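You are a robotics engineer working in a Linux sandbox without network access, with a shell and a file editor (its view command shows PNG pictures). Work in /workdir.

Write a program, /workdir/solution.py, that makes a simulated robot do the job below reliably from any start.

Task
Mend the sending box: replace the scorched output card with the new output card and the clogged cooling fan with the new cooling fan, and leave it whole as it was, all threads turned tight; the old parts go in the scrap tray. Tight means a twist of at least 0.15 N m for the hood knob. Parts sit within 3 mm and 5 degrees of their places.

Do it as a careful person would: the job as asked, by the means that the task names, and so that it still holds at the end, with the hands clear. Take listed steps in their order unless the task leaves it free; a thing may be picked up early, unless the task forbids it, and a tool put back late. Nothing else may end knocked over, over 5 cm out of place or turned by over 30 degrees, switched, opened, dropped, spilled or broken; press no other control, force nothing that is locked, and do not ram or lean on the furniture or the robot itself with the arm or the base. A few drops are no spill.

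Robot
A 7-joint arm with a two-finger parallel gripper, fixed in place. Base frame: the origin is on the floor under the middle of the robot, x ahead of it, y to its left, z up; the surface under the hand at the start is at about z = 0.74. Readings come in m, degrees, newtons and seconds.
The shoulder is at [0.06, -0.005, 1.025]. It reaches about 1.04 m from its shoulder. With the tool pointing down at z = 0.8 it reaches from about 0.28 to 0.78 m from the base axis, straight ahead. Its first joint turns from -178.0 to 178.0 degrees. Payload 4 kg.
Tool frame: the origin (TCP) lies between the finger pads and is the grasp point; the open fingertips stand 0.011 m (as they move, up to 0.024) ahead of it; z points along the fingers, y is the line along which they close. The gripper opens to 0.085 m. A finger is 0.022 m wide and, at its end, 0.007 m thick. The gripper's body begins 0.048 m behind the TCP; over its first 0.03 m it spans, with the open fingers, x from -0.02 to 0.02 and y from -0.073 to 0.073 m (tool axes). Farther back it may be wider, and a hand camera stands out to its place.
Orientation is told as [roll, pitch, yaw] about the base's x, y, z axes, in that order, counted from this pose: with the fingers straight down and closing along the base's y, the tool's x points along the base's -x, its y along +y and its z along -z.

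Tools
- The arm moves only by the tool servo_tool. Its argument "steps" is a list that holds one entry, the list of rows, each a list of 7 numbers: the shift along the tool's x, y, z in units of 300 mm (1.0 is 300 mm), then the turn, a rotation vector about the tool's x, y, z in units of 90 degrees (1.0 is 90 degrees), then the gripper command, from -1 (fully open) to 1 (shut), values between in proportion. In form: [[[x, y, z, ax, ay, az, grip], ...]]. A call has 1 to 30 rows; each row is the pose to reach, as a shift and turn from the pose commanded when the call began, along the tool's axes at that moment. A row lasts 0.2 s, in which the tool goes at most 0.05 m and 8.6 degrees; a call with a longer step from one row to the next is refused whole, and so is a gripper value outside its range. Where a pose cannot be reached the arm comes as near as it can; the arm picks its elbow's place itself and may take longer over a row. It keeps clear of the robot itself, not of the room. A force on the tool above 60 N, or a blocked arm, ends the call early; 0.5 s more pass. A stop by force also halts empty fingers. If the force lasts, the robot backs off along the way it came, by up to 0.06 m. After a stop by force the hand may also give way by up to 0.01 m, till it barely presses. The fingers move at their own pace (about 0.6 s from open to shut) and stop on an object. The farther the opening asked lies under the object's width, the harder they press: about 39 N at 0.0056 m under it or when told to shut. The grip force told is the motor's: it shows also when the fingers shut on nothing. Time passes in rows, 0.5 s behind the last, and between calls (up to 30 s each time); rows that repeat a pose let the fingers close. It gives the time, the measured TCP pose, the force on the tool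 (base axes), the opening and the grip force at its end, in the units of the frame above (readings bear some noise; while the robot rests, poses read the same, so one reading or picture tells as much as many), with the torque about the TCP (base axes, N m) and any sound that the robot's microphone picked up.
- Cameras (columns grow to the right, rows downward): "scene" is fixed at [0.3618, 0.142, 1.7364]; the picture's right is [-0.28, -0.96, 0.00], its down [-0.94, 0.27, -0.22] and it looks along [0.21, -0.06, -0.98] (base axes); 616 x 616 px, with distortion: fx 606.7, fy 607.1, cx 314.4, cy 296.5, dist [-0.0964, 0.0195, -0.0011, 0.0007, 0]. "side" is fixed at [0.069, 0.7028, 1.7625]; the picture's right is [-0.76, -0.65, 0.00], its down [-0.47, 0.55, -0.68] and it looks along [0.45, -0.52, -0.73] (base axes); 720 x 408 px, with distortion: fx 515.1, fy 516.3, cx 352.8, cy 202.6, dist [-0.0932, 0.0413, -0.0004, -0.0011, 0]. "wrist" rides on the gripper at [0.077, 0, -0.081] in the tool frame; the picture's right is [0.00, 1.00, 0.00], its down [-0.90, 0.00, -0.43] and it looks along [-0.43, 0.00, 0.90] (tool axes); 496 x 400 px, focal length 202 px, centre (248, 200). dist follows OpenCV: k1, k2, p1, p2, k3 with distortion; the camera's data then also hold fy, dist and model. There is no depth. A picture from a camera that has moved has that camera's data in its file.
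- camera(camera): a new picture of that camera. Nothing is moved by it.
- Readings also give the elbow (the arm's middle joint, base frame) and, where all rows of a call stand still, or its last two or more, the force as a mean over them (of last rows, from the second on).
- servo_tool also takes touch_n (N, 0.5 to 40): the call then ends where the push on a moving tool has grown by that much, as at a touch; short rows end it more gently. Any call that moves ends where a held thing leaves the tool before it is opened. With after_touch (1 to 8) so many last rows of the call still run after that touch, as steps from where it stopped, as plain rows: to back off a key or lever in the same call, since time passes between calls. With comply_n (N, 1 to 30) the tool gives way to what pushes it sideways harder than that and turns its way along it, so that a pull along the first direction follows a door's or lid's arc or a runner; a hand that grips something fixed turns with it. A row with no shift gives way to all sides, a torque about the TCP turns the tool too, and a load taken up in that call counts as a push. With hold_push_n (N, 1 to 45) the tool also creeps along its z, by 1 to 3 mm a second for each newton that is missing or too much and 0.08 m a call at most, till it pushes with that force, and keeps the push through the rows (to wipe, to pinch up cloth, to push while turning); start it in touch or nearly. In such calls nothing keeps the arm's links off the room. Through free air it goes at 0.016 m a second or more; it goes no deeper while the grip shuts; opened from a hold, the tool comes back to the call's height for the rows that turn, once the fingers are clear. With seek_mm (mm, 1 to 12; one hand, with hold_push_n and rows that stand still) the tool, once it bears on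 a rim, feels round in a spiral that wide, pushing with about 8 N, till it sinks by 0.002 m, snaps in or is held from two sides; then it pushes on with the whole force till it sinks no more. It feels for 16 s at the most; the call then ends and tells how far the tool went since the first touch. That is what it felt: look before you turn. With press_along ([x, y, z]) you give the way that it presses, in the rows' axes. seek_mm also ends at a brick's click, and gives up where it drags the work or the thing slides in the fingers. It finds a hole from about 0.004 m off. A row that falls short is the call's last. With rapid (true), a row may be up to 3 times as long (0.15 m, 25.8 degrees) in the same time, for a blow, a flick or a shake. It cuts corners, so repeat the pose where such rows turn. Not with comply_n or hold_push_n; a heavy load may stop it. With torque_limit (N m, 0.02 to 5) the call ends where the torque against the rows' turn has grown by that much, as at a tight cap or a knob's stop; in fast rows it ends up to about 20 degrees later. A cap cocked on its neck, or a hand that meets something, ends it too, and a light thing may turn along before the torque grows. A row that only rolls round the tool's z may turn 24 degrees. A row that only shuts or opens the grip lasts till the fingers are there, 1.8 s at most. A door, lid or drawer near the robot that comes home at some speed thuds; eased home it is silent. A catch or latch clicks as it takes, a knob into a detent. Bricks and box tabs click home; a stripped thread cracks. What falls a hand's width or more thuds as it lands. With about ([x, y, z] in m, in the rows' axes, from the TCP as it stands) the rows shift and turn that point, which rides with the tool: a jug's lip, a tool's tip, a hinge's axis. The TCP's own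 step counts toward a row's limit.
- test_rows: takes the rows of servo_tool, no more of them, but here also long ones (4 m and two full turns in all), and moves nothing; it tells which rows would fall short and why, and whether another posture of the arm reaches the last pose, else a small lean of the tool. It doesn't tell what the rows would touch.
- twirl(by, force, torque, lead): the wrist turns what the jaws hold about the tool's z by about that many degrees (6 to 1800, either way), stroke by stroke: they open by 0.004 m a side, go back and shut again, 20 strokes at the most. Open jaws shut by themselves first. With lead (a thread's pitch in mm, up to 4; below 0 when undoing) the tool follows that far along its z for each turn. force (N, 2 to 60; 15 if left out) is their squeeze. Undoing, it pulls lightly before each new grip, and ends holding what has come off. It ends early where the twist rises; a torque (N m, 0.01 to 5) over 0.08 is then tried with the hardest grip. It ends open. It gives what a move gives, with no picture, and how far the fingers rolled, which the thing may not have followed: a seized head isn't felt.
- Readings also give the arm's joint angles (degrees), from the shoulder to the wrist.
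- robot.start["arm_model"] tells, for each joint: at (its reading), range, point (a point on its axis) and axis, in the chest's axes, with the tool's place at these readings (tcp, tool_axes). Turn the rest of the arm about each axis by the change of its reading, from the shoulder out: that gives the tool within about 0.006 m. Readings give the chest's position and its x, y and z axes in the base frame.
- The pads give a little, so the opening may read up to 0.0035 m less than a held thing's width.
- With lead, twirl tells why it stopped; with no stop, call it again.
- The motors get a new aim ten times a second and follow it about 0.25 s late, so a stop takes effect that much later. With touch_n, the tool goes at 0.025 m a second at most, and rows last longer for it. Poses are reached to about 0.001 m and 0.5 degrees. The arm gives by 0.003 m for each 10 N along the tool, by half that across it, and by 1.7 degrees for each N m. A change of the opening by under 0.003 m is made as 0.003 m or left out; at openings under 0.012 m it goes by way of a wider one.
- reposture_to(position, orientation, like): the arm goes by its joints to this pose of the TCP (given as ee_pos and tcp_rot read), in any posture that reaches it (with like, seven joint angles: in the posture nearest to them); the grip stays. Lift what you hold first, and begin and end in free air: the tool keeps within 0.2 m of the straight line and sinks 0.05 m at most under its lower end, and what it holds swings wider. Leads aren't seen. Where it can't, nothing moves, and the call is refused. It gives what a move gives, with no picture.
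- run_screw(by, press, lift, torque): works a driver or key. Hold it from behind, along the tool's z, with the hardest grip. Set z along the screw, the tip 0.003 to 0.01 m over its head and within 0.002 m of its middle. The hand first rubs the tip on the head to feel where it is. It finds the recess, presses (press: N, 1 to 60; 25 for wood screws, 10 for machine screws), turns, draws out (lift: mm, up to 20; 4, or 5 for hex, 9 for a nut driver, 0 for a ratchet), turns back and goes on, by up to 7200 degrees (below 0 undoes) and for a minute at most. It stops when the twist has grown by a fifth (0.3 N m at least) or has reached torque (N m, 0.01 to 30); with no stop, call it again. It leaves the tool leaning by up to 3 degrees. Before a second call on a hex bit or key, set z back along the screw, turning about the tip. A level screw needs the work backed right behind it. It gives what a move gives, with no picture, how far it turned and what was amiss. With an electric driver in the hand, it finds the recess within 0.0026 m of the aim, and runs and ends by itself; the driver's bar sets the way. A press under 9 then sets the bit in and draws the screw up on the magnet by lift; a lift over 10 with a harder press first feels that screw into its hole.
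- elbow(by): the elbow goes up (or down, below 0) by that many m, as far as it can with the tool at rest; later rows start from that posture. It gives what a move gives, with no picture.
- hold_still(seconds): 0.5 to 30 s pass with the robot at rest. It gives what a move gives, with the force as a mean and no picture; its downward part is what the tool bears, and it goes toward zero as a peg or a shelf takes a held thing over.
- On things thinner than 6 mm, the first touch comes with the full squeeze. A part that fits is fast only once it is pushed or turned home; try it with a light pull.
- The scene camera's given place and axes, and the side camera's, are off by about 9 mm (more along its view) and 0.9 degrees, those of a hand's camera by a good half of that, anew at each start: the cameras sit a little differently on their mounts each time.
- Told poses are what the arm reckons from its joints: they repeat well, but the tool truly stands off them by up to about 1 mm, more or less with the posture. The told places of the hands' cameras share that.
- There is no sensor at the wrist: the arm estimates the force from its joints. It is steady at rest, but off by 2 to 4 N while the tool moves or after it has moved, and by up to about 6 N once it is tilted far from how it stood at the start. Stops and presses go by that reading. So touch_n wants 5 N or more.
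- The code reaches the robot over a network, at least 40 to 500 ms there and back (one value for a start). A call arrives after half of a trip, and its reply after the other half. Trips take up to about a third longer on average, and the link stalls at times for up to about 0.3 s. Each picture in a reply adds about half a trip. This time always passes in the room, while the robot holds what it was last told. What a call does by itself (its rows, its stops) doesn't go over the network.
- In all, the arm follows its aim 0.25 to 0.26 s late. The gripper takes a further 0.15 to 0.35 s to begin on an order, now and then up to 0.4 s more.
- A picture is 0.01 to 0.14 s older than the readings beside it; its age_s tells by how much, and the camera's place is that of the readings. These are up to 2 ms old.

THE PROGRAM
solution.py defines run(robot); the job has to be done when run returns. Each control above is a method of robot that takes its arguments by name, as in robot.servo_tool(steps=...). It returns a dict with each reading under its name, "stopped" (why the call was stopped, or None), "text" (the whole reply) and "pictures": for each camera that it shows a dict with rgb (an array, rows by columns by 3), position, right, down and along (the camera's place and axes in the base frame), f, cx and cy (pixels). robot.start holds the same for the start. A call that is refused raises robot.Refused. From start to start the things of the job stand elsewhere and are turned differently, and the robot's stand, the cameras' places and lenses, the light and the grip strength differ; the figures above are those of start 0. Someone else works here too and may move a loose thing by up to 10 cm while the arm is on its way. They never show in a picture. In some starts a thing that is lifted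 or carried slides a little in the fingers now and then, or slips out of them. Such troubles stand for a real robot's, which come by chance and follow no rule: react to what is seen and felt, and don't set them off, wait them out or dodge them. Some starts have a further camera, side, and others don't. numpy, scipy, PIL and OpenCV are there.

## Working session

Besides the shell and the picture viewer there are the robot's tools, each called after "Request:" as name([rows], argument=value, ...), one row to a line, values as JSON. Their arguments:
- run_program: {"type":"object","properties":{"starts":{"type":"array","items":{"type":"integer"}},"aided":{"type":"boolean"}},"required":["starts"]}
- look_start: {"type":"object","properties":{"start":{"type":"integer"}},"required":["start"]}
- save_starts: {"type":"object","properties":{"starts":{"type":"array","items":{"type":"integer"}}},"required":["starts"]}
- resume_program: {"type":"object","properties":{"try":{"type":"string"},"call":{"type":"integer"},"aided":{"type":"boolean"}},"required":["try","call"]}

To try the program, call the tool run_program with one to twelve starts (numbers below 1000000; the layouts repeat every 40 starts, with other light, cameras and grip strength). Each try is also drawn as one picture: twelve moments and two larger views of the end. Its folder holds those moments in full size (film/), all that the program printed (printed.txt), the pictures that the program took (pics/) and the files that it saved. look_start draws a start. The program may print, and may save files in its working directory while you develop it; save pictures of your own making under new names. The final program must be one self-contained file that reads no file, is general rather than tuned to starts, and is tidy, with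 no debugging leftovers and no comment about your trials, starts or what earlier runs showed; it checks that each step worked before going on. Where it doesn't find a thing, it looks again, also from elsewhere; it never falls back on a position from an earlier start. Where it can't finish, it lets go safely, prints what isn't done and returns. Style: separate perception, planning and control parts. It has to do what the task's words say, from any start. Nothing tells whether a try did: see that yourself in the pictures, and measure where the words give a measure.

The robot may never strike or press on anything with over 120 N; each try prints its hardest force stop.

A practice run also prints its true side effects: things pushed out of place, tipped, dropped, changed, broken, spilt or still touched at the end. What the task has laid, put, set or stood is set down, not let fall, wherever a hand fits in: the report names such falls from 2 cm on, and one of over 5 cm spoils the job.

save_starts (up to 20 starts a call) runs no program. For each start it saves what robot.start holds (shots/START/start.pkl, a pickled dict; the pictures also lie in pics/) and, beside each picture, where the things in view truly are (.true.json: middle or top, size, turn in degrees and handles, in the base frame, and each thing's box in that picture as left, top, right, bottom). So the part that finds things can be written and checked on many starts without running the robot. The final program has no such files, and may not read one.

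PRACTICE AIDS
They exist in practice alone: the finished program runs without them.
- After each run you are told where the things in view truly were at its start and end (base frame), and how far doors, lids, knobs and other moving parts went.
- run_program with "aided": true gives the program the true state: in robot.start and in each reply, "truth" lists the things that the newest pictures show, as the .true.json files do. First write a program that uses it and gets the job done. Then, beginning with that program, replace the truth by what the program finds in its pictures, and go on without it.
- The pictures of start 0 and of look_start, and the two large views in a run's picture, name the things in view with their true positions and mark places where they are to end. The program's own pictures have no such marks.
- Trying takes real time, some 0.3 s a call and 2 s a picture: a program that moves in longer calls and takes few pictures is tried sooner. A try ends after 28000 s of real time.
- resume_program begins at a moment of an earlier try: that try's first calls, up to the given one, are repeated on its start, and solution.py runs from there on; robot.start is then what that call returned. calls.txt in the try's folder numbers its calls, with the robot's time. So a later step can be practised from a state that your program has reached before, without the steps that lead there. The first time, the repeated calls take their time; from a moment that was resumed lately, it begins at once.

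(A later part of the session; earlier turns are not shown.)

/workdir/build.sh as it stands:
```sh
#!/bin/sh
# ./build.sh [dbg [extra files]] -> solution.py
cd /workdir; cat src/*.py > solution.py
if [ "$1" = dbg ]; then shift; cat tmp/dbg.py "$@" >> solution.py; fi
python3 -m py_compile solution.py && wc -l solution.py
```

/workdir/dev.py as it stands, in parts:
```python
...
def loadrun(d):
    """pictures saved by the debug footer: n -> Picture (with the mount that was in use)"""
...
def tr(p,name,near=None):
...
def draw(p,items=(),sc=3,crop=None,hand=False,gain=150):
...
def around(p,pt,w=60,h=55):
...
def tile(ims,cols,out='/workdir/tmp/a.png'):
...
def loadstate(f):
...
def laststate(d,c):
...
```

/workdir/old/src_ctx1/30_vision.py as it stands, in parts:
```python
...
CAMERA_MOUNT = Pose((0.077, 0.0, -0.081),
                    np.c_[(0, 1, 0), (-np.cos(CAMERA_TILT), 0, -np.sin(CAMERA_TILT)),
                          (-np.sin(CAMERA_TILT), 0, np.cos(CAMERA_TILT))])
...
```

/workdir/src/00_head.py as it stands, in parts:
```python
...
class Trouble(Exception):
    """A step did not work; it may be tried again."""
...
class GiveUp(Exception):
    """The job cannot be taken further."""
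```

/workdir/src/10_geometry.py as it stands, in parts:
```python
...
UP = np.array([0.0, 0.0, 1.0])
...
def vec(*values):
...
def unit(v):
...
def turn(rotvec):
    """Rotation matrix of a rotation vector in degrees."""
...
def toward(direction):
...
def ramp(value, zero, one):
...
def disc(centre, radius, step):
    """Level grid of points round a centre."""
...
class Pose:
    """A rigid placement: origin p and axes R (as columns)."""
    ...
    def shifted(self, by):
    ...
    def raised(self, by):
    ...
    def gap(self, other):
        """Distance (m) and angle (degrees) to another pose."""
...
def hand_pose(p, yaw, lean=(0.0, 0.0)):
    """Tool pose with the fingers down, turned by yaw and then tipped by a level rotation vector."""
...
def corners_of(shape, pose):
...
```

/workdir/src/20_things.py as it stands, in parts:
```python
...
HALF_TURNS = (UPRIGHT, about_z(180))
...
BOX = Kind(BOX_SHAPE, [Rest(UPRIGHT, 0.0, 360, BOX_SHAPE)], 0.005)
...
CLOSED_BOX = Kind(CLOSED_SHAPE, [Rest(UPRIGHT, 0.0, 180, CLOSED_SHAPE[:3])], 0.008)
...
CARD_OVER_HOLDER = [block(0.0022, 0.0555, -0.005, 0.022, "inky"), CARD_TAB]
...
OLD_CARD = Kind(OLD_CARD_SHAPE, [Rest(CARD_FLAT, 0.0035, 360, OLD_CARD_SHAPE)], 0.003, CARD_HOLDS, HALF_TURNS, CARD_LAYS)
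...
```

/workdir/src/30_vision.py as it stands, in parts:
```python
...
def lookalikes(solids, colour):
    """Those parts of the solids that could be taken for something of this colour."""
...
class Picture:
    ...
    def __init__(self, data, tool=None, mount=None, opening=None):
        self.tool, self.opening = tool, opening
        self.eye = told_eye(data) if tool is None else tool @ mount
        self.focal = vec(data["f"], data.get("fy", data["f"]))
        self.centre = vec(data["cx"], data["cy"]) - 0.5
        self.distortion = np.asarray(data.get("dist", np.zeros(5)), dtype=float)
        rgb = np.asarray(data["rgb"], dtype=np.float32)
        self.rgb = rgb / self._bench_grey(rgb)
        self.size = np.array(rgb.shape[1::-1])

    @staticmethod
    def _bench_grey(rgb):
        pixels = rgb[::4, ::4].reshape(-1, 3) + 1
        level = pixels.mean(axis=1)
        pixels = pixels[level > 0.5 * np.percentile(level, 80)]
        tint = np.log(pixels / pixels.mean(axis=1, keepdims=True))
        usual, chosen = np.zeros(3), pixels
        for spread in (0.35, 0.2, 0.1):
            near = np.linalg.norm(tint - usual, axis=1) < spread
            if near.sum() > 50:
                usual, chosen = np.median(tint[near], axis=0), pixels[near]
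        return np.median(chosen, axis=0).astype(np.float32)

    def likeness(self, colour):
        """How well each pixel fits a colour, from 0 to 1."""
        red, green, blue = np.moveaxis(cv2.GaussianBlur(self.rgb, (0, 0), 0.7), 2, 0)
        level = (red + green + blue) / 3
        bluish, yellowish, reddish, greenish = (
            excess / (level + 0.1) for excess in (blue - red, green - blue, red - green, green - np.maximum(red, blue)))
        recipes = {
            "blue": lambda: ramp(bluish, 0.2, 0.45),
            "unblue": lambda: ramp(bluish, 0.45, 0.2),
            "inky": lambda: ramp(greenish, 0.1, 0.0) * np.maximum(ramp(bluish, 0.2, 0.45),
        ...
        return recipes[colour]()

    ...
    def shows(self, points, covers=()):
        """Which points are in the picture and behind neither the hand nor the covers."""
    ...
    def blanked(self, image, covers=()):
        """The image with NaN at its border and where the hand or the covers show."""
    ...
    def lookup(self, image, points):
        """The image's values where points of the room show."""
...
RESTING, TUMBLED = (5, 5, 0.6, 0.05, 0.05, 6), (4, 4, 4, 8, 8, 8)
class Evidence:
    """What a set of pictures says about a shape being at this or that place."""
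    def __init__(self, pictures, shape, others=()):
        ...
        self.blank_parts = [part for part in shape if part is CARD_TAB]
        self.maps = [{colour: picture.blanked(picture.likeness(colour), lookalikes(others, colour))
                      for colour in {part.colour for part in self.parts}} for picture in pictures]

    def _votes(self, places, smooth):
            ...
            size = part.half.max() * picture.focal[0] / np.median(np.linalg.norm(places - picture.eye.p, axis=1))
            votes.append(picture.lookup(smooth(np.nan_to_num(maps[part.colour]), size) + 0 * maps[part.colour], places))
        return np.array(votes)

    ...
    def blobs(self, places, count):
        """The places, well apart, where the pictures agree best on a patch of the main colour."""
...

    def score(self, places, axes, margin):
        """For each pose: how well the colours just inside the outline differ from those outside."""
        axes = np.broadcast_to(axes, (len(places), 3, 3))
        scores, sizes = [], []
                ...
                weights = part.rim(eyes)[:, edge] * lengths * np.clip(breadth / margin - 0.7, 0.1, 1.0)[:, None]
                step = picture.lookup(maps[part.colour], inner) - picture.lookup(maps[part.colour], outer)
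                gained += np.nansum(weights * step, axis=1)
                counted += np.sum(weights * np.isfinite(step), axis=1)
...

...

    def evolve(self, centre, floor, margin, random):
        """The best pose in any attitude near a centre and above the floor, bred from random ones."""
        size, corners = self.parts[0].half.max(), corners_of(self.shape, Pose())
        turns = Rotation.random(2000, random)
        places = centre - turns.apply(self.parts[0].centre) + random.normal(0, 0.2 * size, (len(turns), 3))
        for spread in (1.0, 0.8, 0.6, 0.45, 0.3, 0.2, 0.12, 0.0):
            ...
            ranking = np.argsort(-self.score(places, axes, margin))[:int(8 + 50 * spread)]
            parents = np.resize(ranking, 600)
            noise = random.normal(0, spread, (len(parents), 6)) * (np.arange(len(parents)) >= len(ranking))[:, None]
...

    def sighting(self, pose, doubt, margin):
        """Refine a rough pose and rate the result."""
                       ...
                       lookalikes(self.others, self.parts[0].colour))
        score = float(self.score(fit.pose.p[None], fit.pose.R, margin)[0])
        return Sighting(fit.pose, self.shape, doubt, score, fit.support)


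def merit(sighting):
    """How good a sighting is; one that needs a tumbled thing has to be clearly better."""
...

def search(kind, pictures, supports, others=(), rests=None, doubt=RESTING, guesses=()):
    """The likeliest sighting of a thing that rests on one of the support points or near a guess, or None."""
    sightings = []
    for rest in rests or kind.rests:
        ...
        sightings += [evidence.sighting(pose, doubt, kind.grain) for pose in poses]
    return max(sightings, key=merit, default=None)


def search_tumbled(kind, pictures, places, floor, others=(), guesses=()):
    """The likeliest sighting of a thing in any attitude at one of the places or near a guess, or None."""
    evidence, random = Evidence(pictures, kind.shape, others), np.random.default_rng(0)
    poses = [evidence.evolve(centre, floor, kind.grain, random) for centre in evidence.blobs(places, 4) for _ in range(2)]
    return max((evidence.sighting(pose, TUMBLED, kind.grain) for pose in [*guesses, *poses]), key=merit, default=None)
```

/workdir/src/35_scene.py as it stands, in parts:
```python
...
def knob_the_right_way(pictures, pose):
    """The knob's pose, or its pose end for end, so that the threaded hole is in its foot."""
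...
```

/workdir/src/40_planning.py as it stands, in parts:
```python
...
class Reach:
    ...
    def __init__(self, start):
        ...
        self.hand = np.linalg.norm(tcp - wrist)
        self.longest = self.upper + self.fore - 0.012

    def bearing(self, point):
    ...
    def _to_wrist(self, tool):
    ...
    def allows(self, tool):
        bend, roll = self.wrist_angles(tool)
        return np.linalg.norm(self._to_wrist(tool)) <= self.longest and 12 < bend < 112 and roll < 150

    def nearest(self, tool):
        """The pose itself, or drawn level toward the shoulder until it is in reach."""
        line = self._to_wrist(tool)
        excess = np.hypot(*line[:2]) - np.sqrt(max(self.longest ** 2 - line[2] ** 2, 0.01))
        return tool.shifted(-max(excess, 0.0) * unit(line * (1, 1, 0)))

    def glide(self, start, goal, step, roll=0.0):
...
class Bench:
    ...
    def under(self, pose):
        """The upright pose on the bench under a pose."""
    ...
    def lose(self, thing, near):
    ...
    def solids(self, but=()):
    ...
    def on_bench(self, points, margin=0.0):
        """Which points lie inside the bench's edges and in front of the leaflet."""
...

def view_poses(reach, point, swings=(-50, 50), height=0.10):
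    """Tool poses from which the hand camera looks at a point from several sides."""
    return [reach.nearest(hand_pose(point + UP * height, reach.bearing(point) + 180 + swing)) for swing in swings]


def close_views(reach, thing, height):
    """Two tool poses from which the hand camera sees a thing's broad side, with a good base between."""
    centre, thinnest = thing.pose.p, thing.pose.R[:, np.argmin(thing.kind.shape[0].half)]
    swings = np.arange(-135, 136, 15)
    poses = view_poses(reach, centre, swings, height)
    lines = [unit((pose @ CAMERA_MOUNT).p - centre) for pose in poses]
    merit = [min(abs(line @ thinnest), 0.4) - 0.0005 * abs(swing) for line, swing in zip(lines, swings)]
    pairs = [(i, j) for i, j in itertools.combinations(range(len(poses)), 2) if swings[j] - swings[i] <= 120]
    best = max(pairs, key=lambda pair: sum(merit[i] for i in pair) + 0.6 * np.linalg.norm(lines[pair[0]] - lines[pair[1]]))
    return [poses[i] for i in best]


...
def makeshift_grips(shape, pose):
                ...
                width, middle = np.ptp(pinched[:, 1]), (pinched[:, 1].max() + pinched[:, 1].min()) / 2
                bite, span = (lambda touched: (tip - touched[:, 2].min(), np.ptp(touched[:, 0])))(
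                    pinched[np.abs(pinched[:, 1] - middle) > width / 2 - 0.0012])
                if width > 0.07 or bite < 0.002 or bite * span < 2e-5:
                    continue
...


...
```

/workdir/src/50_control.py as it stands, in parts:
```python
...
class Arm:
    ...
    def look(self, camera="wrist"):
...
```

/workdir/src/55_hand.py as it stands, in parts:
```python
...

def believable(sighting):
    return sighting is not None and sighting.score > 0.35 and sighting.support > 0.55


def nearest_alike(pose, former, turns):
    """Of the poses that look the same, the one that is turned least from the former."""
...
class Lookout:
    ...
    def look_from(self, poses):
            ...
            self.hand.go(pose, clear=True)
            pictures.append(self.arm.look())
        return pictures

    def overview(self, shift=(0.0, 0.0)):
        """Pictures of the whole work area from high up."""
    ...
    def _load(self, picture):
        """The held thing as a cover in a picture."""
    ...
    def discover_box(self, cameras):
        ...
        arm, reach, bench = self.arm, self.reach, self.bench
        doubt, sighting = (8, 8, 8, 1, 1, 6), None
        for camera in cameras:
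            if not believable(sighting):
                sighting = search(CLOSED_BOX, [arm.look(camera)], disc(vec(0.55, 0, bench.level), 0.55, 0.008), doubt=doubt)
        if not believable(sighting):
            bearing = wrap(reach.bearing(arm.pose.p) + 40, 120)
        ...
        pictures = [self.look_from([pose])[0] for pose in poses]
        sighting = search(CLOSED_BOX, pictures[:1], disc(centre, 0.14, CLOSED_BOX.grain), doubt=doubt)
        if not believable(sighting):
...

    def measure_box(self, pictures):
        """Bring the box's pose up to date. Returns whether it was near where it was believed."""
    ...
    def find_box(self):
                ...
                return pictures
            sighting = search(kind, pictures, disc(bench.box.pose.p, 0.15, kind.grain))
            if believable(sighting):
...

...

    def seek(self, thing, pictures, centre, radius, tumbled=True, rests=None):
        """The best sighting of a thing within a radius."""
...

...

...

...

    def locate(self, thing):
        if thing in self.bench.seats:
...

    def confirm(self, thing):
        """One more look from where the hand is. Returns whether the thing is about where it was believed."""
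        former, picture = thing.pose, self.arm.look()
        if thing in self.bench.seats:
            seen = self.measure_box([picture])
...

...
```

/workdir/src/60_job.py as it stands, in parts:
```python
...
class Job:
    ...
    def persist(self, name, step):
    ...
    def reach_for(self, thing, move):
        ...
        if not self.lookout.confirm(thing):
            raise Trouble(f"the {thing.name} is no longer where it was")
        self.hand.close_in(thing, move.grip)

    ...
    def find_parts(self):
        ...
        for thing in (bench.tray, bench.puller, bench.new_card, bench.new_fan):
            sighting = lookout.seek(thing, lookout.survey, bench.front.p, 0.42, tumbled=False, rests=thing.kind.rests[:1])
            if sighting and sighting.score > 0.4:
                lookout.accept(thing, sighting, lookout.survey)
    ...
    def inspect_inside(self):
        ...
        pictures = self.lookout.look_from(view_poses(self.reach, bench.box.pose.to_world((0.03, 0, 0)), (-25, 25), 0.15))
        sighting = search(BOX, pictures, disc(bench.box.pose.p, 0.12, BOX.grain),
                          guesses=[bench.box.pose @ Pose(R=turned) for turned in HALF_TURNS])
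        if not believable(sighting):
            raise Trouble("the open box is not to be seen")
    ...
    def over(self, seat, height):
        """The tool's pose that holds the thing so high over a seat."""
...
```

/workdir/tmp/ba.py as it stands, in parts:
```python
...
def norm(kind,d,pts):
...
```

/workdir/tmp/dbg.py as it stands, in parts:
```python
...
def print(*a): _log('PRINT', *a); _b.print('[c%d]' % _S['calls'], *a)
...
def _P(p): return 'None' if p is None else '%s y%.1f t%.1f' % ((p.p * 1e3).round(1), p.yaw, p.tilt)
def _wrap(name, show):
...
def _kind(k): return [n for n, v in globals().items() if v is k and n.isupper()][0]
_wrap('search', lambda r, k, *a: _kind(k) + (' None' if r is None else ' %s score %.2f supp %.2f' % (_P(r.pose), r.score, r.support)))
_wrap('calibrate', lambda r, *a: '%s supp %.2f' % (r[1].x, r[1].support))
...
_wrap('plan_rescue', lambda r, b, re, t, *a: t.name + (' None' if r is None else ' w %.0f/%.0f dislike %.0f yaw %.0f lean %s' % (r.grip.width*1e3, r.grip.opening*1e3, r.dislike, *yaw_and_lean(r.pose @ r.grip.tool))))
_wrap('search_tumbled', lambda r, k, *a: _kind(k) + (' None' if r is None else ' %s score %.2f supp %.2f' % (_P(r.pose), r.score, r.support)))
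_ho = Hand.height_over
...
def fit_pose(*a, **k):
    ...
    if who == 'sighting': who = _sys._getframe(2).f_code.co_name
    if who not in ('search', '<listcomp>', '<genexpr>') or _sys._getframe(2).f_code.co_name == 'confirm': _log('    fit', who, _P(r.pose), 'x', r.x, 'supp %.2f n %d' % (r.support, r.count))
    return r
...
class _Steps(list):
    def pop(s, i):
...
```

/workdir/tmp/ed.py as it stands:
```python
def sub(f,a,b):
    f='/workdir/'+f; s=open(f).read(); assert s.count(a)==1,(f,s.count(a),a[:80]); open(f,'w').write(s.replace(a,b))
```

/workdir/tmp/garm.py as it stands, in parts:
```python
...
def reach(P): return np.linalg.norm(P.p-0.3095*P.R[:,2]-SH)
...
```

View /workdir/tmp/a.png

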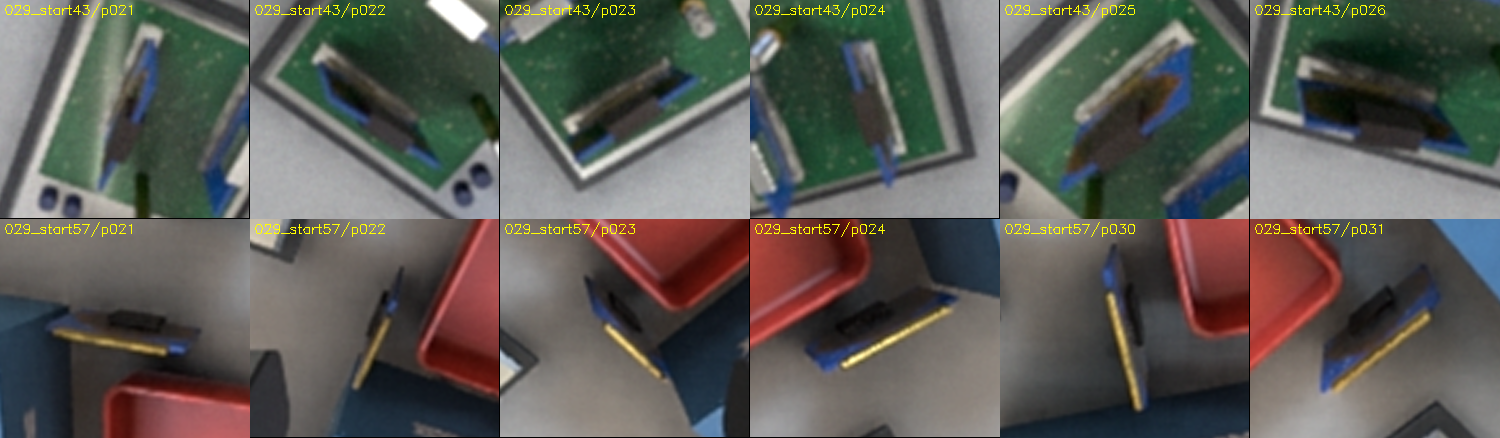

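```bash
cd /workdir && mkdir -p old4 && cp src/* old4/ && cat > tmp/e1.py <<'E'
from ed import sub
V='src/30_vision.py'
sub(V,'''        self.maps = [{colour: picture.blanked(picture.likeness(colour), lookalikes(others, colour))
                      for colour in {part.colour for part in self.parts}} for picture in pictures]
''','''        self.maps = [{colour: np.dstack([picture.blanked(picture.likeness(colour), lookalikes(others, colour)),
                                         np.log(picture.smooth + 0.1)])
                      for colour in {part.colour for part in self.parts}} for picture in pictures]
''')
sub(V,'''        self.size = np.array(rgb.shape[1::-1])
''','''        self.smooth = cv2.GaussianBlur(self.rgb, (0, 0), 0.7)
        self.size = np.array(rgb.shape[1::-1])
''')
sub(V,'''np.moveaxis(cv2.GaussianBlur(self.rgb, (0, 0), 0.7), 2, 0)''','''np.moveaxis(self.smooth, 2, 0)''')
sub(V,'''            votes.append(picture.lookup(smooth(np.nan_to_num(maps[part.colour]), size) + 0 * maps[part.colour], places))
''','''            likeness = maps[part.colour][..., 0]
            votes.append(picture.lookup(smooth(np.nan_to_num(likeness), size) + 0 * likeness, places))
''')
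sub(V,'''    def score(self, places, axes, margin):
        """For each pose: how well the colours just inside the outline differ from those outside."""
''','''    @staticmethod
    def _step(inside, outside):
        """How well pairs of map values fit an outline: the colour ends there, or changes its tone."""
        contrast = ramp(np.linalg.norm(inside[..., 1:] - outside[..., 1:], axis=-1), 0.1, 0.5)
        return inside[..., 0] - outside[..., 0] * (1 - 0.7 * inside[..., 0] * contrast)

    def score(self, places, axes, margin, covers=()):
        """For each pose: how well the colours just inside the outline differ from those outside."""
''')
sub(V,'''                step = picture.lookup(maps[part.colour], inner) - picture.lookup(maps[part.colour], outer)
''','''                step = self._step(picture.lookup(maps[part.colour], inner), picture.lookup(maps[part.colour], outer))
                if covers:
                    hidden = ~picture.shows(inner.reshape(-1, 3), covers).reshape(step.shape)
                    weights, step = weights * (1 - 0.75 * hidden), step * ~hidden
''')
sub(V,'''        score = float(self.score(fit.pose.p[None], fit.pose.R, margin)[0])''','''        score = float(self.score(fit.pose.p[None], fit.pose.R, margin, self.others)[0])''')
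E
./py tmp/e1.py
cat > tmp/t_drop2.py <<'E'
from dev import *
import sys
names=dict(old_card='scorched output card',old_fan='clogged cooling fan',new_card='output card',new_fan='cooling fan')
cases=[('022_start5','016_start5/state_c55.pkl',k,range(n,n+4)) for k,n in zip(names,(4,11,18,25))]+[('023_start2','016_start2/state_c55.pkl',k,range(n,n+4)) for k,n in zip(names,(4,11,18,25))]
cases+=[('029_start43','029_start43/state_c54.pkl','old_card',range(21,25)),('029_start43','029_start43/state_c54.pkl','old_card',range(21,27)),('029_start57',None,'old_card',range(21,25)),('029_start57',None,'old_card',(21,22,23,24,30,31))]
ims=[]; last=None
for d,st,key,ns in cases:
    if d!=last: b,r,ov=loadstate(st) if st else laststate(d,70); P=loadrun(d); last=d
    th=getattr(b,key); b.lose(th,None); pics=[P[k] for k in ns]
    others=b.solids(); centre=pics[0].tool.p*(1,1,0)+UP*b.level
    t=time.time()
    sup=disc(centre,.24,.003); sup=sup[b.on_bench(sup)]
    s1=search(th.kind,pics,sup,others); t1=time.time()
    flat=disc(centre,.24,.006); flat=flat[b.on_bench(flat)]
    s2=search_tumbled(th.kind,pics,np.vstack([flat+UP*h for h in np.arange(.004,.07,.006)]),b.level-.001,others)
    T=pics[0].truth and tr(pics[0],names[key],s2.pose.p)
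    print(d,key,T and T.get('tilt'),end=' ')
    for s in (s1,s2): print(s and '| err %s t%d sc %.2f su %.2f m %.2f'%(T and round(np.linalg.norm(s.pose.p-T['centre'])*1e3),s.pose.tilt,s.score,s.support,merit(s)),end=' ')
    print('    %.1f %.1fs'%(t1-t,time.time()-t1))
    s=max((s1,s2),key=merit); th.pose=s.pose
    ims+=[draw(p,[(s.shape,s.pose)],sc=2,crop=around(p,s.pose.p,48,42)) for p in pics[:4]]
tile(ims,8)
E
./py tmp/t_drop2.py
```

```text
022_start5 old_card 84 | err 1 t83 sc 0.57 su 0.96 m 1.53 | err 1 t83 sc 0.56 su 0.96 m 1.46     16.1 3.5s
022_start5 old_fan 90 | err 1 t89 sc 0.74 su 0.84 m 1.58 | err 1 t86 sc 0.75 su 0.84 m 1.53     4.5 2.2s
022_start5 new_card 90 | err 26 t0 sc 0.59 su 0.17 m 0.76 | err 2 t89 sc 0.87 su 0.85 m 1.66     4.7 3.7s
022_start5 new_fan 90 | err 2 t90 sc 0.89 su 0.86 m 1.75 | err 1 t98 sc 0.90 su 0.94 m 1.78     6.0 2.4s
023_start2 old_card 84 | err 1 t83 sc 0.87 su 1.00 m 1.87 | err 1 t82 sc 0.88 su 1.00 m 1.81     10.9 3.4s
023_start2 old_fan 127 | err 16 t89 sc 0.56 su 0.65 m 1.21 | err 2 t52 sc 0.84 su 0.78 m 1.56     3.9 2.1s
023_start2 new_card 84 | err 1 t83 sc 0.96 su 0.99 m 1.95 | err 1 t82 sc 0.95 su 0.99 m 1.89     3.8 3.3s
023_start2 new_fan 90 | err 5 t90 sc 0.74 su 0.64 m 1.38 | err 0 t89 sc 0.79 su 0.86 m 1.59     5.8 2.1s
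029_start43 old_card 12 | err 140 t84 sc 0.02 su 0.23 m 0.26 | err 5 t164 sc 0.63 su 0.41 m 0.98     11.3 3.6s
029_start43 old_card 12 | err 233 t84 sc 0.19 su 0.27 m 0.46 | err 11 t165 sc 0.62 su 0.35 m 0.91     17.8 5.2s
029_start57 old_card 180 | err 252 t84 sc 0.14 su 0.29 m 0.43 | err 2 t179 sc 0.52 su 0.82 m 1.28     14.3 3.5s
029_start57 old_card 180 | err 135 t84 sc 0.00 su 0.21 m 0.21 | err 1 t179 sc 0.55 su 0.91 m 1.40     21.1 5.1s
```

```bash
cd /workdir && cat > tmp/t.py <<'E'
from dev import *
d='029_start43'; b,r,ov=loadstate(d+'/state_c54.pkl'); P=loadrun(d)
seat=b.old_card.pose; b.lose(b.old_card,None); pics=[P[k] for k in range(21,27)]
ev=Evidence(pics,OLD_CARD.shape,b.solids())
ims=[]
for g in (seat,seat.raised(.005),Pose([.549,.021,.784],turn([12,0,0])@seat.R),Pose([.549,.021,.784],turn([-12,0,0])@seat.R)):
    s=ev.sighting(g,TUMBLED,.003); print(s.pose.p,s.pose.tilt,s.score,s.support)
    ims+=[draw(p,[(s.shape,s.pose)],sc=2.6,crop=around(p,s.pose.p,48,42)) for p in pics]
tile(ims,6)
rnd=np.random.default_rng(1)
for i in range(8):
    t=time.time(); g=ev.evolve(seat.p+UP*.005,b.level,.003,rnd); s=ev.sighting(g,TUMBLED,.003); print(s.pose.p,'%.0f %.2f %.2f  %.1fs'%(s.pose.tilt,s.score,s.support,time.time()-t))
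E
./py tmp/t.py
```

```text
[0.549 0.025 0.777] 2.7465210148099293 0.521321344115409 0.5348837209302325
[0.547 0.026 0.779] 5.72689416826943 0.31881681381407007 0.484375
[0.549 0.021 0.785] 12.52432696861221 0.5743422853744772 0.6151202749140894
[0.548 0.024 0.786] 14.441473530936598 0.35969302481642323 0.4581818181818182
[0.55 0.02 0.79] 161 0.59 0.31  0.6s
[0.55  0.018 0.795] 166 0.62 0.36  0.7s
[0.551 0.015 0.779] 65 0.59 0.47  0.7s
[0.549 0.019 0.793] 168 0.63 0.33  0.7s
[0.55  0.019 0.794] 166 0.62 0.32  0.7s
[0.551 0.015 0.779] 65 0.60 0.48  0.6s
[0.55  0.013 0.779] 70 0.55 0.49  0.6s
[0.55  0.02  0.782] 51 0.59 0.48  0.6s
```

View /workdir/tmp/a.png

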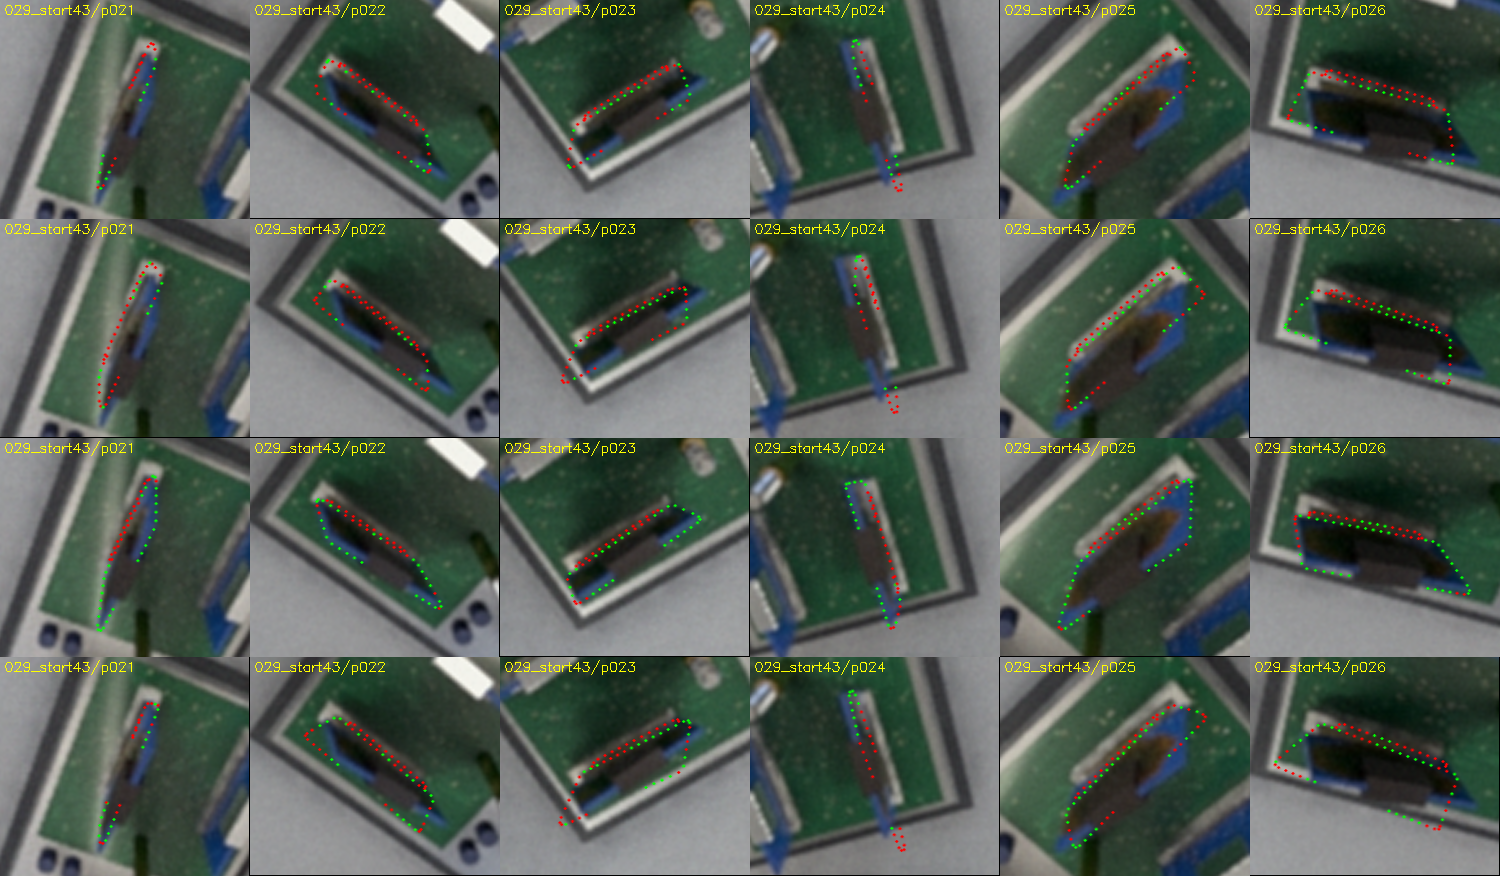

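```bash
cd /workdir && cat > tmp/e1.py <<'E'
from ed import sub
V='src/30_vision.py'
sub(V,'''    def evolve(self, centre, floor, margin, random):
        """The best pose in any attitude near a centre and above the floor, bred from random ones."""
        size, corners = self.parts[0].half.max(), corners_of(self.shape, Pose())
        turns = Rotation.random(2000, random)
''','''    def evolve(self, centre, top, floor, margin, random):
        """The best pose near a centre and above the floor, bred from random ones whose top points about that way."""
        size, corners = self.parts[0].half.max(), corners_of(self.shape, Pose())
        turns = Rotation.random(5000, random)
        turns = turns[turns.apply(UP) @ top > 0.6]
''')
sub(V,'''            parents = np.resize(ranking, 600)''','''            parents = np.resize(ranking, 400)''')
sub(V,'''def search(kind, pictures, supports, others=(), rests=None, doubt=RESTING, guesses=()):
    """The likeliest sighting of a thing that rests on one of the support points or near a guess, or None."""
''','''def likeliest(sightings):
    return max(sightings, key=merit, default=None)


def believable(sighting):
    return sighting is not None and sighting.score > 0.35 and sighting.support > 0.55


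def search(kind, pictures, supports, others=(), rests=None, doubt=RESTING, guesses=()):
    """Sightings of a thing that rests on one of the support points or near a guess."""
''')
sub(V,'''    return max(sightings, key=merit, default=None)


def search_tumbled(kind, pictures, places, floor, others=(), guesses=()):
    """The likeliest sighting of a thing in any attitude at one of the places or near a guess, or None."""
    evidence, random = Evidence(pictures, kind.shape, others), np.random.default_rng(0)
    poses = [evidence.evolve(centre, floor, kind.grain, random) for centre in evidence.blobs(places, 4) for _ in range(2)]
    return max((evidence.sighting(pose, TUMBLED, kind.grain) for pose in [*guesses, *poses]), key=merit, default=None)
''','''    return sightings


def search_tumbled(kind, pictures, places, floor, others=(), guesses=()):
    """Sightings of a thing in any attitude at one of the places or near a guess."""
    evidence, random = Evidence(pictures, kind.shape, others), np.random.default_rng(0)
    poses = [evidence.evolve(centre, top, floor, kind.grain, random)
             for centre in evidence.blobs(places, 4) for top in (*np.eye(3), *-np.eye(3))]
    return [evidence.sighting(pose, TUMBLED, kind.grain) for pose in [*guesses, *poses]]
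''')
sub('src/55_hand.py','''def believable(sighting):
    return sighting is not None and sighting.score > 0.35 and sighting.support > 0.55


''','')
sub('tmp/t_drop2.py','s1=search(th.kind,pics,sup,others)','s1=likeliest(search(th.kind,pics,sup,others))')
sub('tmp/t_drop2.py','s2=search_tumbled(th.kind,pics,np.vstack([flat+UP*h for h in np.arange(.004,.07,.006)]),b.level-.001,others)','s2=likeliest(search_tumbled(th.kind,pics,np.vstack([flat+UP*h for h in np.arange(.004,.07,.006)]),b.level-.001,others))')
E
./py tmp/e1.py; ./py tmp/t_drop2.py
```

```text
022_start5 old_card 84 | err 1 t83 sc 0.57 su 0.96 m 1.53 | err 1 t83 sc 0.56 su 0.96 m 1.47     16.5 7.5s
022_start5 old_fan 90 | err 1 t89 sc 0.74 su 0.84 m 1.58 | err 1 t86 sc 0.75 su 0.84 m 1.53     4.4 4.8s
022_start5 new_card 90 | err 26 t0 sc 0.59 su 0.17 m 0.76 | err 2 t89 sc 0.87 su 0.86 m 1.67     4.8 7.3s
022_start5 new_fan 90 | err 2 t90 sc 0.89 su 0.86 m 1.75 | err 1 t98 sc 0.90 su 0.94 m 1.78     5.1 4.4s
023_start2 old_card 84 | err 1 t83 sc 0.87 su 1.00 m 1.87 | err 1 t82 sc 0.88 su 1.00 m 1.82     9.7 7.1s
023_start2 old_fan 127 | err 16 t89 sc 0.56 su 0.65 m 1.21 | err 2 t52 sc 0.84 su 0.78 m 1.57     4.0 4.8s
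023_start2 new_card 84 | err 1 t83 sc 0.96 su 0.99 m 1.95 | err 1 t83 sc 0.96 su 0.99 m 1.89     3.8 7.5s
023_start2 new_fan 90 | err 5 t90 sc 0.74 su 0.64 m 1.38 | err 1 t90 sc 0.78 su 0.85 m 1.58     5.6 4.3s
029_start43 old_card 12 | err 140 t84 sc 0.02 su 0.23 m 0.26 | err 5 t58 sc 0.56 su 0.51 m 1.01     10.0 6.8s
029_start43 old_card 12 | err 233 t84 sc 0.19 su 0.27 m 0.46 | err 2 t12 sc 0.61 su 0.57 m 1.12     16.8 11.0s
029_start57 old_card 180 | err 252 t84 sc 0.14 su 0.29 m 0.43 | err 11 t174 sc 0.56 su 0.63 m 1.13     12.6 7.6s
029_start57 old_card 180 | err 135 t84 sc 0.00 su 0.21 m 0.21 | err 1 t178 sc 0.55 su 0.92 m 1.41     20.7 12.2s
```

```bash
cd /workdir && cat > tmp/e1.py <<'E'
from ed import sub
V='src/30_vision.py'; H='src/55_hand.py'; P='src/40_planning.py'; J='src/60_job.py'
sub(V,'''def believable(sighting):
    return sighting is not None and sighting.score > 0.35 and sighting.support > 0.55
''','''def believable(sighting, lenience=0.0):
    return sighting is not None and sighting.score > 0.35 - lenience and sighting.support > 0.55 - lenience


def leads(sightings, count):
    """The poses of the best sightings that lie well apart and are worth a closer look."""
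    poses = []
    for sighting in sorted(sightings, key=merit, reverse=True):
        if merit(sighting) > 0.6 and all(sighting.pose.gap(pose)[0] > 0.035 for pose in poses):
            poses.append(sighting.pose)
    return poses[:count]
''')
sub(P,'''        self.longest = self.upper + self.fore - 0.012
''','''        self.shortest, self.longest = 0.26, self.upper + self.fore - 0.012
''')
sub(P,'''        return np.linalg.norm(self._to_wrist(tool)) <= self.longest and 12 < bend < 112 and roll < 150
''','''        return self.shortest <= np.linalg.norm(self._to_wrist(tool)) <= self.longest and 12 < bend < 112 and roll < 150
''')
sub(P,'''        """The pose itself, or drawn level toward the shoulder until it is in reach."""
        line = self._to_wrist(tool)
        excess = np.hypot(*line[:2]) - np.sqrt(max(self.longest ** 2 - line[2] ** 2, 0.01))
        return tool.shifted(-max(excess, 0.0) * unit(line * (1, 1, 0)))
''','''        """The pose itself, or shifted level toward or from the shoulder until it is in reach."""
        line = self._to_wrist(tool)
        out = np.hypot(*line[:2])
        limits = np.sqrt(np.maximum(vec(self.shortest, self.longest) ** 2 - line[2] ** 2, 0.01))
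        return tool.shifted((np.clip(out, *limits) - out) * unit(line * (1, 1, 0)))
''')
sub(P,'''def view_poses(reach, point, swings=(-50, 50), height=0.10):
    """Tool poses from which the hand camera looks at a point from several sides."""
    return [reach.nearest(hand_pose(point + UP * height, reach.bearing(point) + 180 + swing)) for swing in swings]


def close_views(reach, thing, height):
    """Two tool poses from which the hand camera sees a thing's broad side, with a good base between."""
    centre, thinnest = thing.pose.p, thing.pose.R[:, np.argmin(thing.kind.shape[0].half)]
''','''ALL_ROUND = (-125, -45, 45, 125)


def view_poses(reach, point, swings=(-50, 50), height=0.10, aside=0.0):
    """Tool poses from which the hand camera looks at a point from several sides; from aside it looks aslant."""
    yaws = reach.bearing(point) + 180 + np.asarray(swings)
    return [reach.nearest(hand_pose(point + UP * height - aside * toward(yaw), yaw)) for yaw in yaws]


def close_views(reach, kind, pose, height):
    """Two tool poses from which the hand camera sees a thing's broad side, with a good base between."""
    centre, thinnest = pose.p, pose.R[:, np.argmin(kind.shape[0].half)]
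''')
sub(P,'''    poses = view_poses(reach, centre, swings, height)
    lines = [unit((pose @ CAMERA_MOUNT).p - centre) for pose in poses]
    merit = [min(abs(line @ thinnest), 0.4) - 0.0005 * abs(swing) for line, swing in zip(lines, swings)]
    pairs = [(i, j) for i, j in itertools.combinations(range(len(poses)), 2) if swings[j] - swings[i] <= 120]
    best = max(pairs, key=lambda pair: sum(merit[i] for i in pair) + 0.6 * np.linalg.norm(lines[pair[0]] - lines[pair[1]]))
    return [poses[i] for i in best]
''','''    views = view_poses(reach, centre, swings, height)
    lines = [unit((view @ CAMERA_MOUNT).p - centre) for view in views]
    worth = [min(abs(line @ thinnest), 0.4) - 0.0005 * abs(swing) for line, swing in zip(lines, swings)]
    pairs = [(worth[i] + worth[j] + 0.6 * np.linalg.norm(lines[i] - lines[j]), i, j)
             for i, j in itertools.combinations(range(len(views)), 2) if swings[j] - swings[i] <= 120]
    return [views[i] for i in max(pairs)[1:]]
''')
sub(P,'''                bite, span = (lambda touched: (tip - touched[:, 2].min(), np.ptp(touched[:, 0])))(
                    pinched[np.abs(pinched[:, 1] - middle) > width / 2 - 0.0012])
''','''                touched = pinched[np.abs(pinched[:, 1] - middle) > width / 2 - 0.0012]
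                bite, span = tip - touched[:, 2].min(), np.ptp(touched[:, 0])
''')
sub(H,'''            pictures.append(self.arm.look())
        return pictures
''','''            pictures.append(self.arm.look())
        self.review(pictures)
        return pictures
''')
sub(H,'''                sighting = search(CLOSED_BOX, [arm.look(camera)], disc(vec(0.55, 0, bench.level), 0.55, 0.008), doubt=doubt)
''','''                sighting = likeliest(search(CLOSED_BOX, [arm.look(camera)], anywhere, doubt=doubt))
''')
sub(H,'''        doubt, sighting = (8, 8, 8, 1, 1, 6), None
''','''        anywhere, doubt, sighting = disc(vec(0.55, 0, bench.level), 0.55, CLOSED_BOX.grain), (8, 8, 8, 1, 1, 6), None
''')
sub(H,'''sighting = search(CLOSED_BOX, pictures[:1], disc(centre, 0.14, CLOSED_BOX.grain), doubt=doubt)''','''sighting = likeliest(search(CLOSED_BOX, pictures[:1], disc(centre, 0.14, CLOSED_BOX.grain), doubt=doubt))''')
sub(H,'''sighting = search(kind, pictures, disc(bench.box.pose.p, 0.15, kind.grain))''','''sighting = likeliest(search(kind, pictures, disc(bench.box.pose.p, 0.15, kind.grain)))''')
s=open('/workdir/'+H).read()
a=s.index('    def seek(self, thing, pictures'); b=s.index('    def locate(self, thing)')
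s=s[:a]+'''    def sightings(self, thing, pictures, centre, radius, rests=None, guesses=()):
        """Sightings of a thing within a radius: resting on the bench and, given guesses, in any other attitude."""
        bench, kind = self.bench, thing.kind

        def ground(step):
            points = disc(centre * (1, 1, 0) + UP * bench.level, radius, step)
            return points[bench.on_bench(points)]

        others = bench.solids([thing])
        found = search(kind, pictures, ground(kind.grain), others, rests)
        if guesses and kind.holds:
            places = np.vstack([ground(2 * kind.grain) + UP * height for height in np.arange(0.004, 0.11, 2 * kind.grain)])
            found += search_tumbled(kind, pictures, places, bench.level - 0.001, others, guesses)
        return [sighting for sighting in found if bench.on_bench(sighting.pose.p[None], -0.01)[0]]

    def accept(self, thing, sighting, pictures):
        """Believe a sighting; a thing that looks alike both ways round keeps the way it had."""
        bench, former = self.bench, thing.pose or thing.last
        thing.pose, self.views[thing] = sighting.pose, (sighting, pictures)
        if thing is bench.hood:
            thing.pose = nearest_alike(thing.pose, former, HALF_TURNS)
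        if thing is bench.knob:
            thing.pose = knob_the_right_way(pictures, thing.pose)
        if sighting.shape is CARD_OVER_HOLDER:
            bench.holder.pose = bench.under(thing.pose)

    def review(self, pictures):
        """Follow the hood and the tray where the pictures show that they were moved. Returns whether one was."""
        bench, moved = self.bench, False
        for thing in (bench.hood, bench.tray):
            if thing.pose is None or thing in bench.seats:
                continue
            fit = fit_pose(pictures, thing.kind.rests[0].shape, thing.pose, np.ones(6), (3, 2),
                           bench.solids([thing]) + self._load(pictures[-1]))
            if fit.count > 40 and fit.support < 0.3:
                sighting = likeliest(self.sightings(thing, pictures, thing.pose.p, 0.13))
                if merit(sighting) > 1.3:
                    self.accept(thing, sighting, pictures)
                    moved = True
        return moved

    def inspect(self, thing, pose, earlier=(), lenience=0.0):
        """Look closely at where a thing may be, from all round unless it plainly rests there. Returns whether it is there."""
        scale = 1.5 if thing.kind.shape[0].half.max() > 0.05 else 1.0
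        pictures = self.look_from(close_views(self.reach, thing.kind, pose, 0.10 * scale))
        sighting = likeliest(self.sightings(thing, pictures, pose.p, 0.03))
        if earlier or merit(sighting) < 1.4:
            pictures += [*earlier, *self.look_from(view_poses(self.reach, pose.p, ALL_ROUND, 0.11 * scale, 0.09 * scale))]
            sighting = likeliest(self.sightings(thing, pictures, pose.p, 0.03, guesses=[pose]))
        if believable(sighting, lenience):
            self.accept(thing, sighting, pictures)
        return believable(sighting, lenience)

    def find(self, thing):
        """Look closely at a loose thing; if it is not where it was believed, look round there, then all over."""
        bench = self.bench
        if thing.pose is not None:
            if self.inspect(thing, thing.pose):
                return
            bench.lose(thing, thing.pose)
        for sweep, shift in enumerate(([None] if thing.last else []) + [(0, 0), (0.05, 0.07), (-0.04, -0.07)]):
            if shift is None:
                centre, radius = bench.under(thing.last).p, 0.22
                pictures = self.look_from(view_poses(self.reach, centre, ALL_ROUND, 0.28 if thing is bench.hood else 0.17))
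            else:
                centre, radius, pictures = bench.front.p, 0.5, self.overview(shift)
            if bench.hood.pose is not None:
                self.measure_box(pictures)
            for pose in leads(self.sightings(thing, pictures, centre, radius, guesses=[thing.last or bench.front]), 3):
                if self.inspect(thing, pose, pictures, 0.04 * sweep):
                    return
        raise GiveUp(f"the {thing.name} is not to be found")

'''+s[b:]
open('/workdir/'+H,'w').write(s)
sub(H,'''        """One more look from where the hand is. Returns whether the thing is about where it was believed."""
        former, picture = thing.pose, self.arm.look()
''','''        """One more look from where the hand is. Returns whether the thing and those round it are as believed."""
        former, picture = thing.pose, self.arm.look()
        if self.review([picture]):
            return False
''')
sub(J,'''            sighting = lookout.seek(thing, lookout.survey, bench.front.p, 0.42, tumbled=False, rests=thing.kind.rests[:1])
''','''            sighting = likeliest(lookout.sightings(thing, lookout.survey, bench.front.p, 0.42, thing.kind.rests[:1]))
''')
sub(J,'''        sighting = search(BOX, pictures, disc(bench.box.pose.p, 0.12, BOX.grain),
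                          guesses=[bench.box.pose @ Pose(R=turned) for turned in HALF_TURNS])
''','''        sighting = likeliest(search(BOX, pictures, disc(bench.box.pose.p, 0.12, BOX.grain),
                                    guesses=[bench.box.pose @ Pose(R=turned) for turned in HALF_TURNS]))
''')
sub(J,'''            raise Trouble(f"the {thing.name} is no longer where it was")''','''            raise Trouble(f"the {thing.name} or something near it is no longer where it was")''')
D='tmp/dbg.py'
sub(D,'''_wrap('search', lambda r, k, *a: _kind(k) + (' None' if r is None else ' %s score %.2f supp %.2f' % (_P(r.pose), r.score, r.support)))''',
'''def _show_s(r, k, *a):
    r = likeliest(r); return _kind(k) + (' None' if r is None else ' %s score %.2f supp %.2f' % (_P(r.pose), r.score, r.support))
_wrap('search', _show_s)''')
sub(D,'''_wrap('search_tumbled', lambda r, k, *a: _kind(k) + (' None' if r is None else ' %s score %.2f supp %.2f' % (_P(r.pose), r.score, r.support)))''','''_wrap('search_tumbled', _show_s)''')
sub(D,'''    if who not in ('search', '<listcomp>', '<genexpr>') or''','''    if who == 'review' and (r.count < 40 or r.support > .5): return r
    if who not in ('search', '<listcomp>', '<genexpr>') or''')
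E
./py tmp/e1.py && grep -n "\.seek(" src/*.py
cat > tmp/t.py <<'E'
from dev import *
# support of hood / tray in all pictures of natural runs (for review thresholds)
for d in ['027_start69','027_start72','026_start47','029_start57','029_start45']:
    P=loadrun(d); log=open(f'/workdir/runs/{d}/log.txt').read().splitlines()
    call={int(l.split()[2]):int(l.split()[0][1:]) for l in log if ' PIC ' in l}
    out=[]
    for n,p in P.items():
        if call[n]<55: continue
        b,r,_=laststate(d,call[n])
        for t in (b.hood,b.tray):
            if t.pose is None or t in b.seats: continue
            f=fit_pose([p],t.kind.rests[0].shape,t.pose,np.ones(6),(3,2),b.solids([t]))
            if f.count>40 and f.support<.6: out.append('%d:%s %.2f/%d'%(n,t.name[:4],f.support,f.count))
    print(d,len(P),' '.join(out))
E
./py tmp/t.py
```

```text
src/60_job.py:248:            arm.seek(push=20)
src/60_job.py:254:            self.arm.seek(push=8)
src/60_job.py:270:                arm.seek(push=10)
src/60_job.py:291:            arm.seek(push=8)
027_start69 67 23:hood 0.59/155 49:hood 0.00/66 50:hood 0.00/93
027_start72 77 69:hood 0.00/89
026_start47 58 50:hood 0.00/84
029_start57 57 22:hood 0.54/118 30:hood 0.02/194 31:hood 0.01/302 32:hood 0.00/267 33:hood 0.02/129 34:hood 0.04/113 35:hood 0.05/167 36:hood 0.00/287 37:hood 0.00/258 38:hood 0.00/267 39:hood 0.02/197 40:hood 0.01/174 42:hood 0.07/43 43:hood 0.00/53 44:hood 0.02/86 45:hood 0.02/196 46:hood 0.02/270 47:hood 0.14/278 49:hood 0.02/66 50:hood 0.02/196 53:hood 0.02/198 54:hood 0.02/119 55:hood 0.04/99 56:hood 0.01/343 57:hood 0.10/195
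029_start45 75 
```

```bash
cd /workdir && cat > tmp/x_lose.py <<'E'

def _HOOK(job):
    b = job.bench
    if _LOSE:
        t = getattr(b, _LOSE[0]); b.lose(t, Pose(_LOSE[1], t.pose.R))
    for _ in range(_NSTEPS):
        if not job.steps: break
        job.persist(*job.steps[0]); job.steps.pop(0)
E
cat > tmp/r.py <<'E'
_RESUME='/workdir/runs/029_start43/state_c54.pkl'; _LOSE=('old_card',(.5493,.0257,.853)); _NSTEPS=1
E
./build.sh dbg tmp/r.py tmp/x_lose.py; grep -n "INJECT\|=== done" runs/029_start57/log.txt runs/029_start45/log.txt | cut -c1-140; grep PRINT runs/029_start45/log.txt | head; sed -n 66,70p runs/029_start43/calls.txt | cut -c1-150; cat runs/029_start45/printed.txt | head -12 | cut -c1-140
```

```text
2105 solution.py
runs/029_start57/log.txt:19:=== done find the box c15
runs/029_start57/log.txt:32:=== done find the tray and the spare parts c21
runs/029_start57/log.txt:53:=== done take off the hood knob c37
runs/029_start57/log.txt:74:=== done take off the hood c53
runs/029_start57/log.txt:82:=== done tell the scorched card from the sound one c57
runs/029_start57/log.txt:98:INJECT drop scorched card 15 26 [ 738.2 -111.4  877.5] y121.1 t16.7
runs/029_start45/log.txt:17:=== done find the box c13
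runs/029_start45/log.txt:30:=== done find the tray and the spare parts c19
runs/029_start45/log.txt:51:=== done take off the hood knob c35
runs/029_start45/log.txt:71:=== done take off the hood c50
runs/029_start45/log.txt:79:=== done tell the scorched card from the sound one c54
runs/029_start45/log.txt:95:INJECT drop scorched card 25 27 [ 719.5 -303.9  834.6] y90.2 t25.0
runs/029_start45/log.txt:143:=== done put the scorched card in the scrap tray c99
runs/029_start45/log.txt:160:INJECT drop new card 3 19 [792.8 171.6 843.4] y-163.2 t0.1
runs/029_start45/log.txt:219:=== done fit the new card c153
runs/029_start45/log.txt:235:INJECT drop clogged fan 18 19 [ 719.5 -304.1  838.2] y-89.8 t0.0
runs/029_start45/log.txt:259:=== done put the clogged fan in the scrap tray c181
runs/029_start45/log.txt:276:INJECT drop new fan 19 31 [657.1 -19.1 882. ] y47.8 t0.0
PRINT put the scorched card in the scrap tray: injected drop of scorched card
PRINT fit the new card: injected drop of new card
PRINT put the clogged fan in the scrap tray: injected drop of clogged fan
PRINT fit the new fan: injected drop of new fan
PRINT fit the new fan: there is no way to grip the new fan
PRINT fit the new fan: there is no way to grip the new fan
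PRINT fit the new fan: there is no way to grip the new fan
PRINT fit the new fan: there is no way to grip the new fan
PRINT fit the new fan: there is no way to grip the new fan
PRINT Giving up: could not fit the new fan. Not done: fit the new fan; put the hood back; screw the hood knob on tight.
66 330.2 s servo_tool
67 332.0 s servo_tool
68 333.0 s servo_tool
69 334.4 s servo_tool
70 336.4 s servo_tool
[c68] put the scorched card in the scrap tray: injected drop of scorched card
[c113] fit the new card: injected drop of new card
[c167] put the clogged fan in the scrap tray: injected drop of clogged fan
[c195] fit the new fan: injected drop of new fan
[c220] fit the new fan: there is no way to grip the new fan
[c224] fit the new fan: there is no way to grip the new fan
[c228] fit the new fan: there is no way to grip the new fan
[c232] fit the new fan: there is no way to grip the new fan
[c236] fit the new fan: there is no way to grip the new fan
[c236] Giving up: could not fit the new fan. Not done: fit the new fan; put the hood back; screw the hood knob on tight.
```

Request:
resume_program(try="029_start43", call=68, aided=true)

```text
start 43: the program ran to its end; ended at 523 s after 58 calls; force stops 0; side effects: none; picture: runs/030_start43/film.png
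truly, at the start (base frame, m): cooling fan middle [0.572, 0.14, 0.765], turned -50.0 degrees; sending box hood middle [0.575, -0.02, 0.787], turned -90.0 degrees; output card middle [0.705, 0.226, 0.766], turned -55.0 degrees; hood knob middle [0.575, -0.02, 0.835], turned -90.0 degrees; scrap tray top [0.58, -0.255, 0.744], turned -90.0 degrees; sending box middle [0.575, -0.02, 0.788], turned -90.0 degrees; module puller middle [0.71, -0.04, 0.772], turned 180.0 degrees
truly, at the end (base frame, m): cooling fan middle [0.572, 0.14, 0.765], turned -50.0 degrees; sending box hood middle [0.41, -0.257, 0.78], turned -90.0 degrees; output card middle [0.6, 0.026, 0.779], turned -90.0 degrees; output card middle [0.705, 0.226, 0.766], turned -55.0 degrees; hood knob middle [0.446, -0.041, 0.748], turned 91.0 degrees; scorched output card middle [0.624, -0.254, 0.747], turned 3.0 degrees; clogged cooling fan middle [0.575, -0.082, 0.78], turned -90.0 degrees; scrap tray top [0.58, -0.255, 0.744], turned -90.0 degrees; scrap tray middle [0.58, -0.255, 0.755], turned -90.0 degrees; module puller middle [0.71, -0.04, 0.772], turned 180.0 degrees; sending box middle [0.575, -0.02, 0.788], turned -90.0 degrees; sending box leaflet middle [0.884, -0.042, 0.873], turned -91.0 degrees; cloth middle [0.562, -0.52, 0.762], its own corners [[0.456, -0.474, 0.745], [0.506, -0.544, 0.741], [0.606, -0.607, 0.741], [0.567, -0.461, 0.742]], 23% lying open
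[c57] The box is mended.
```

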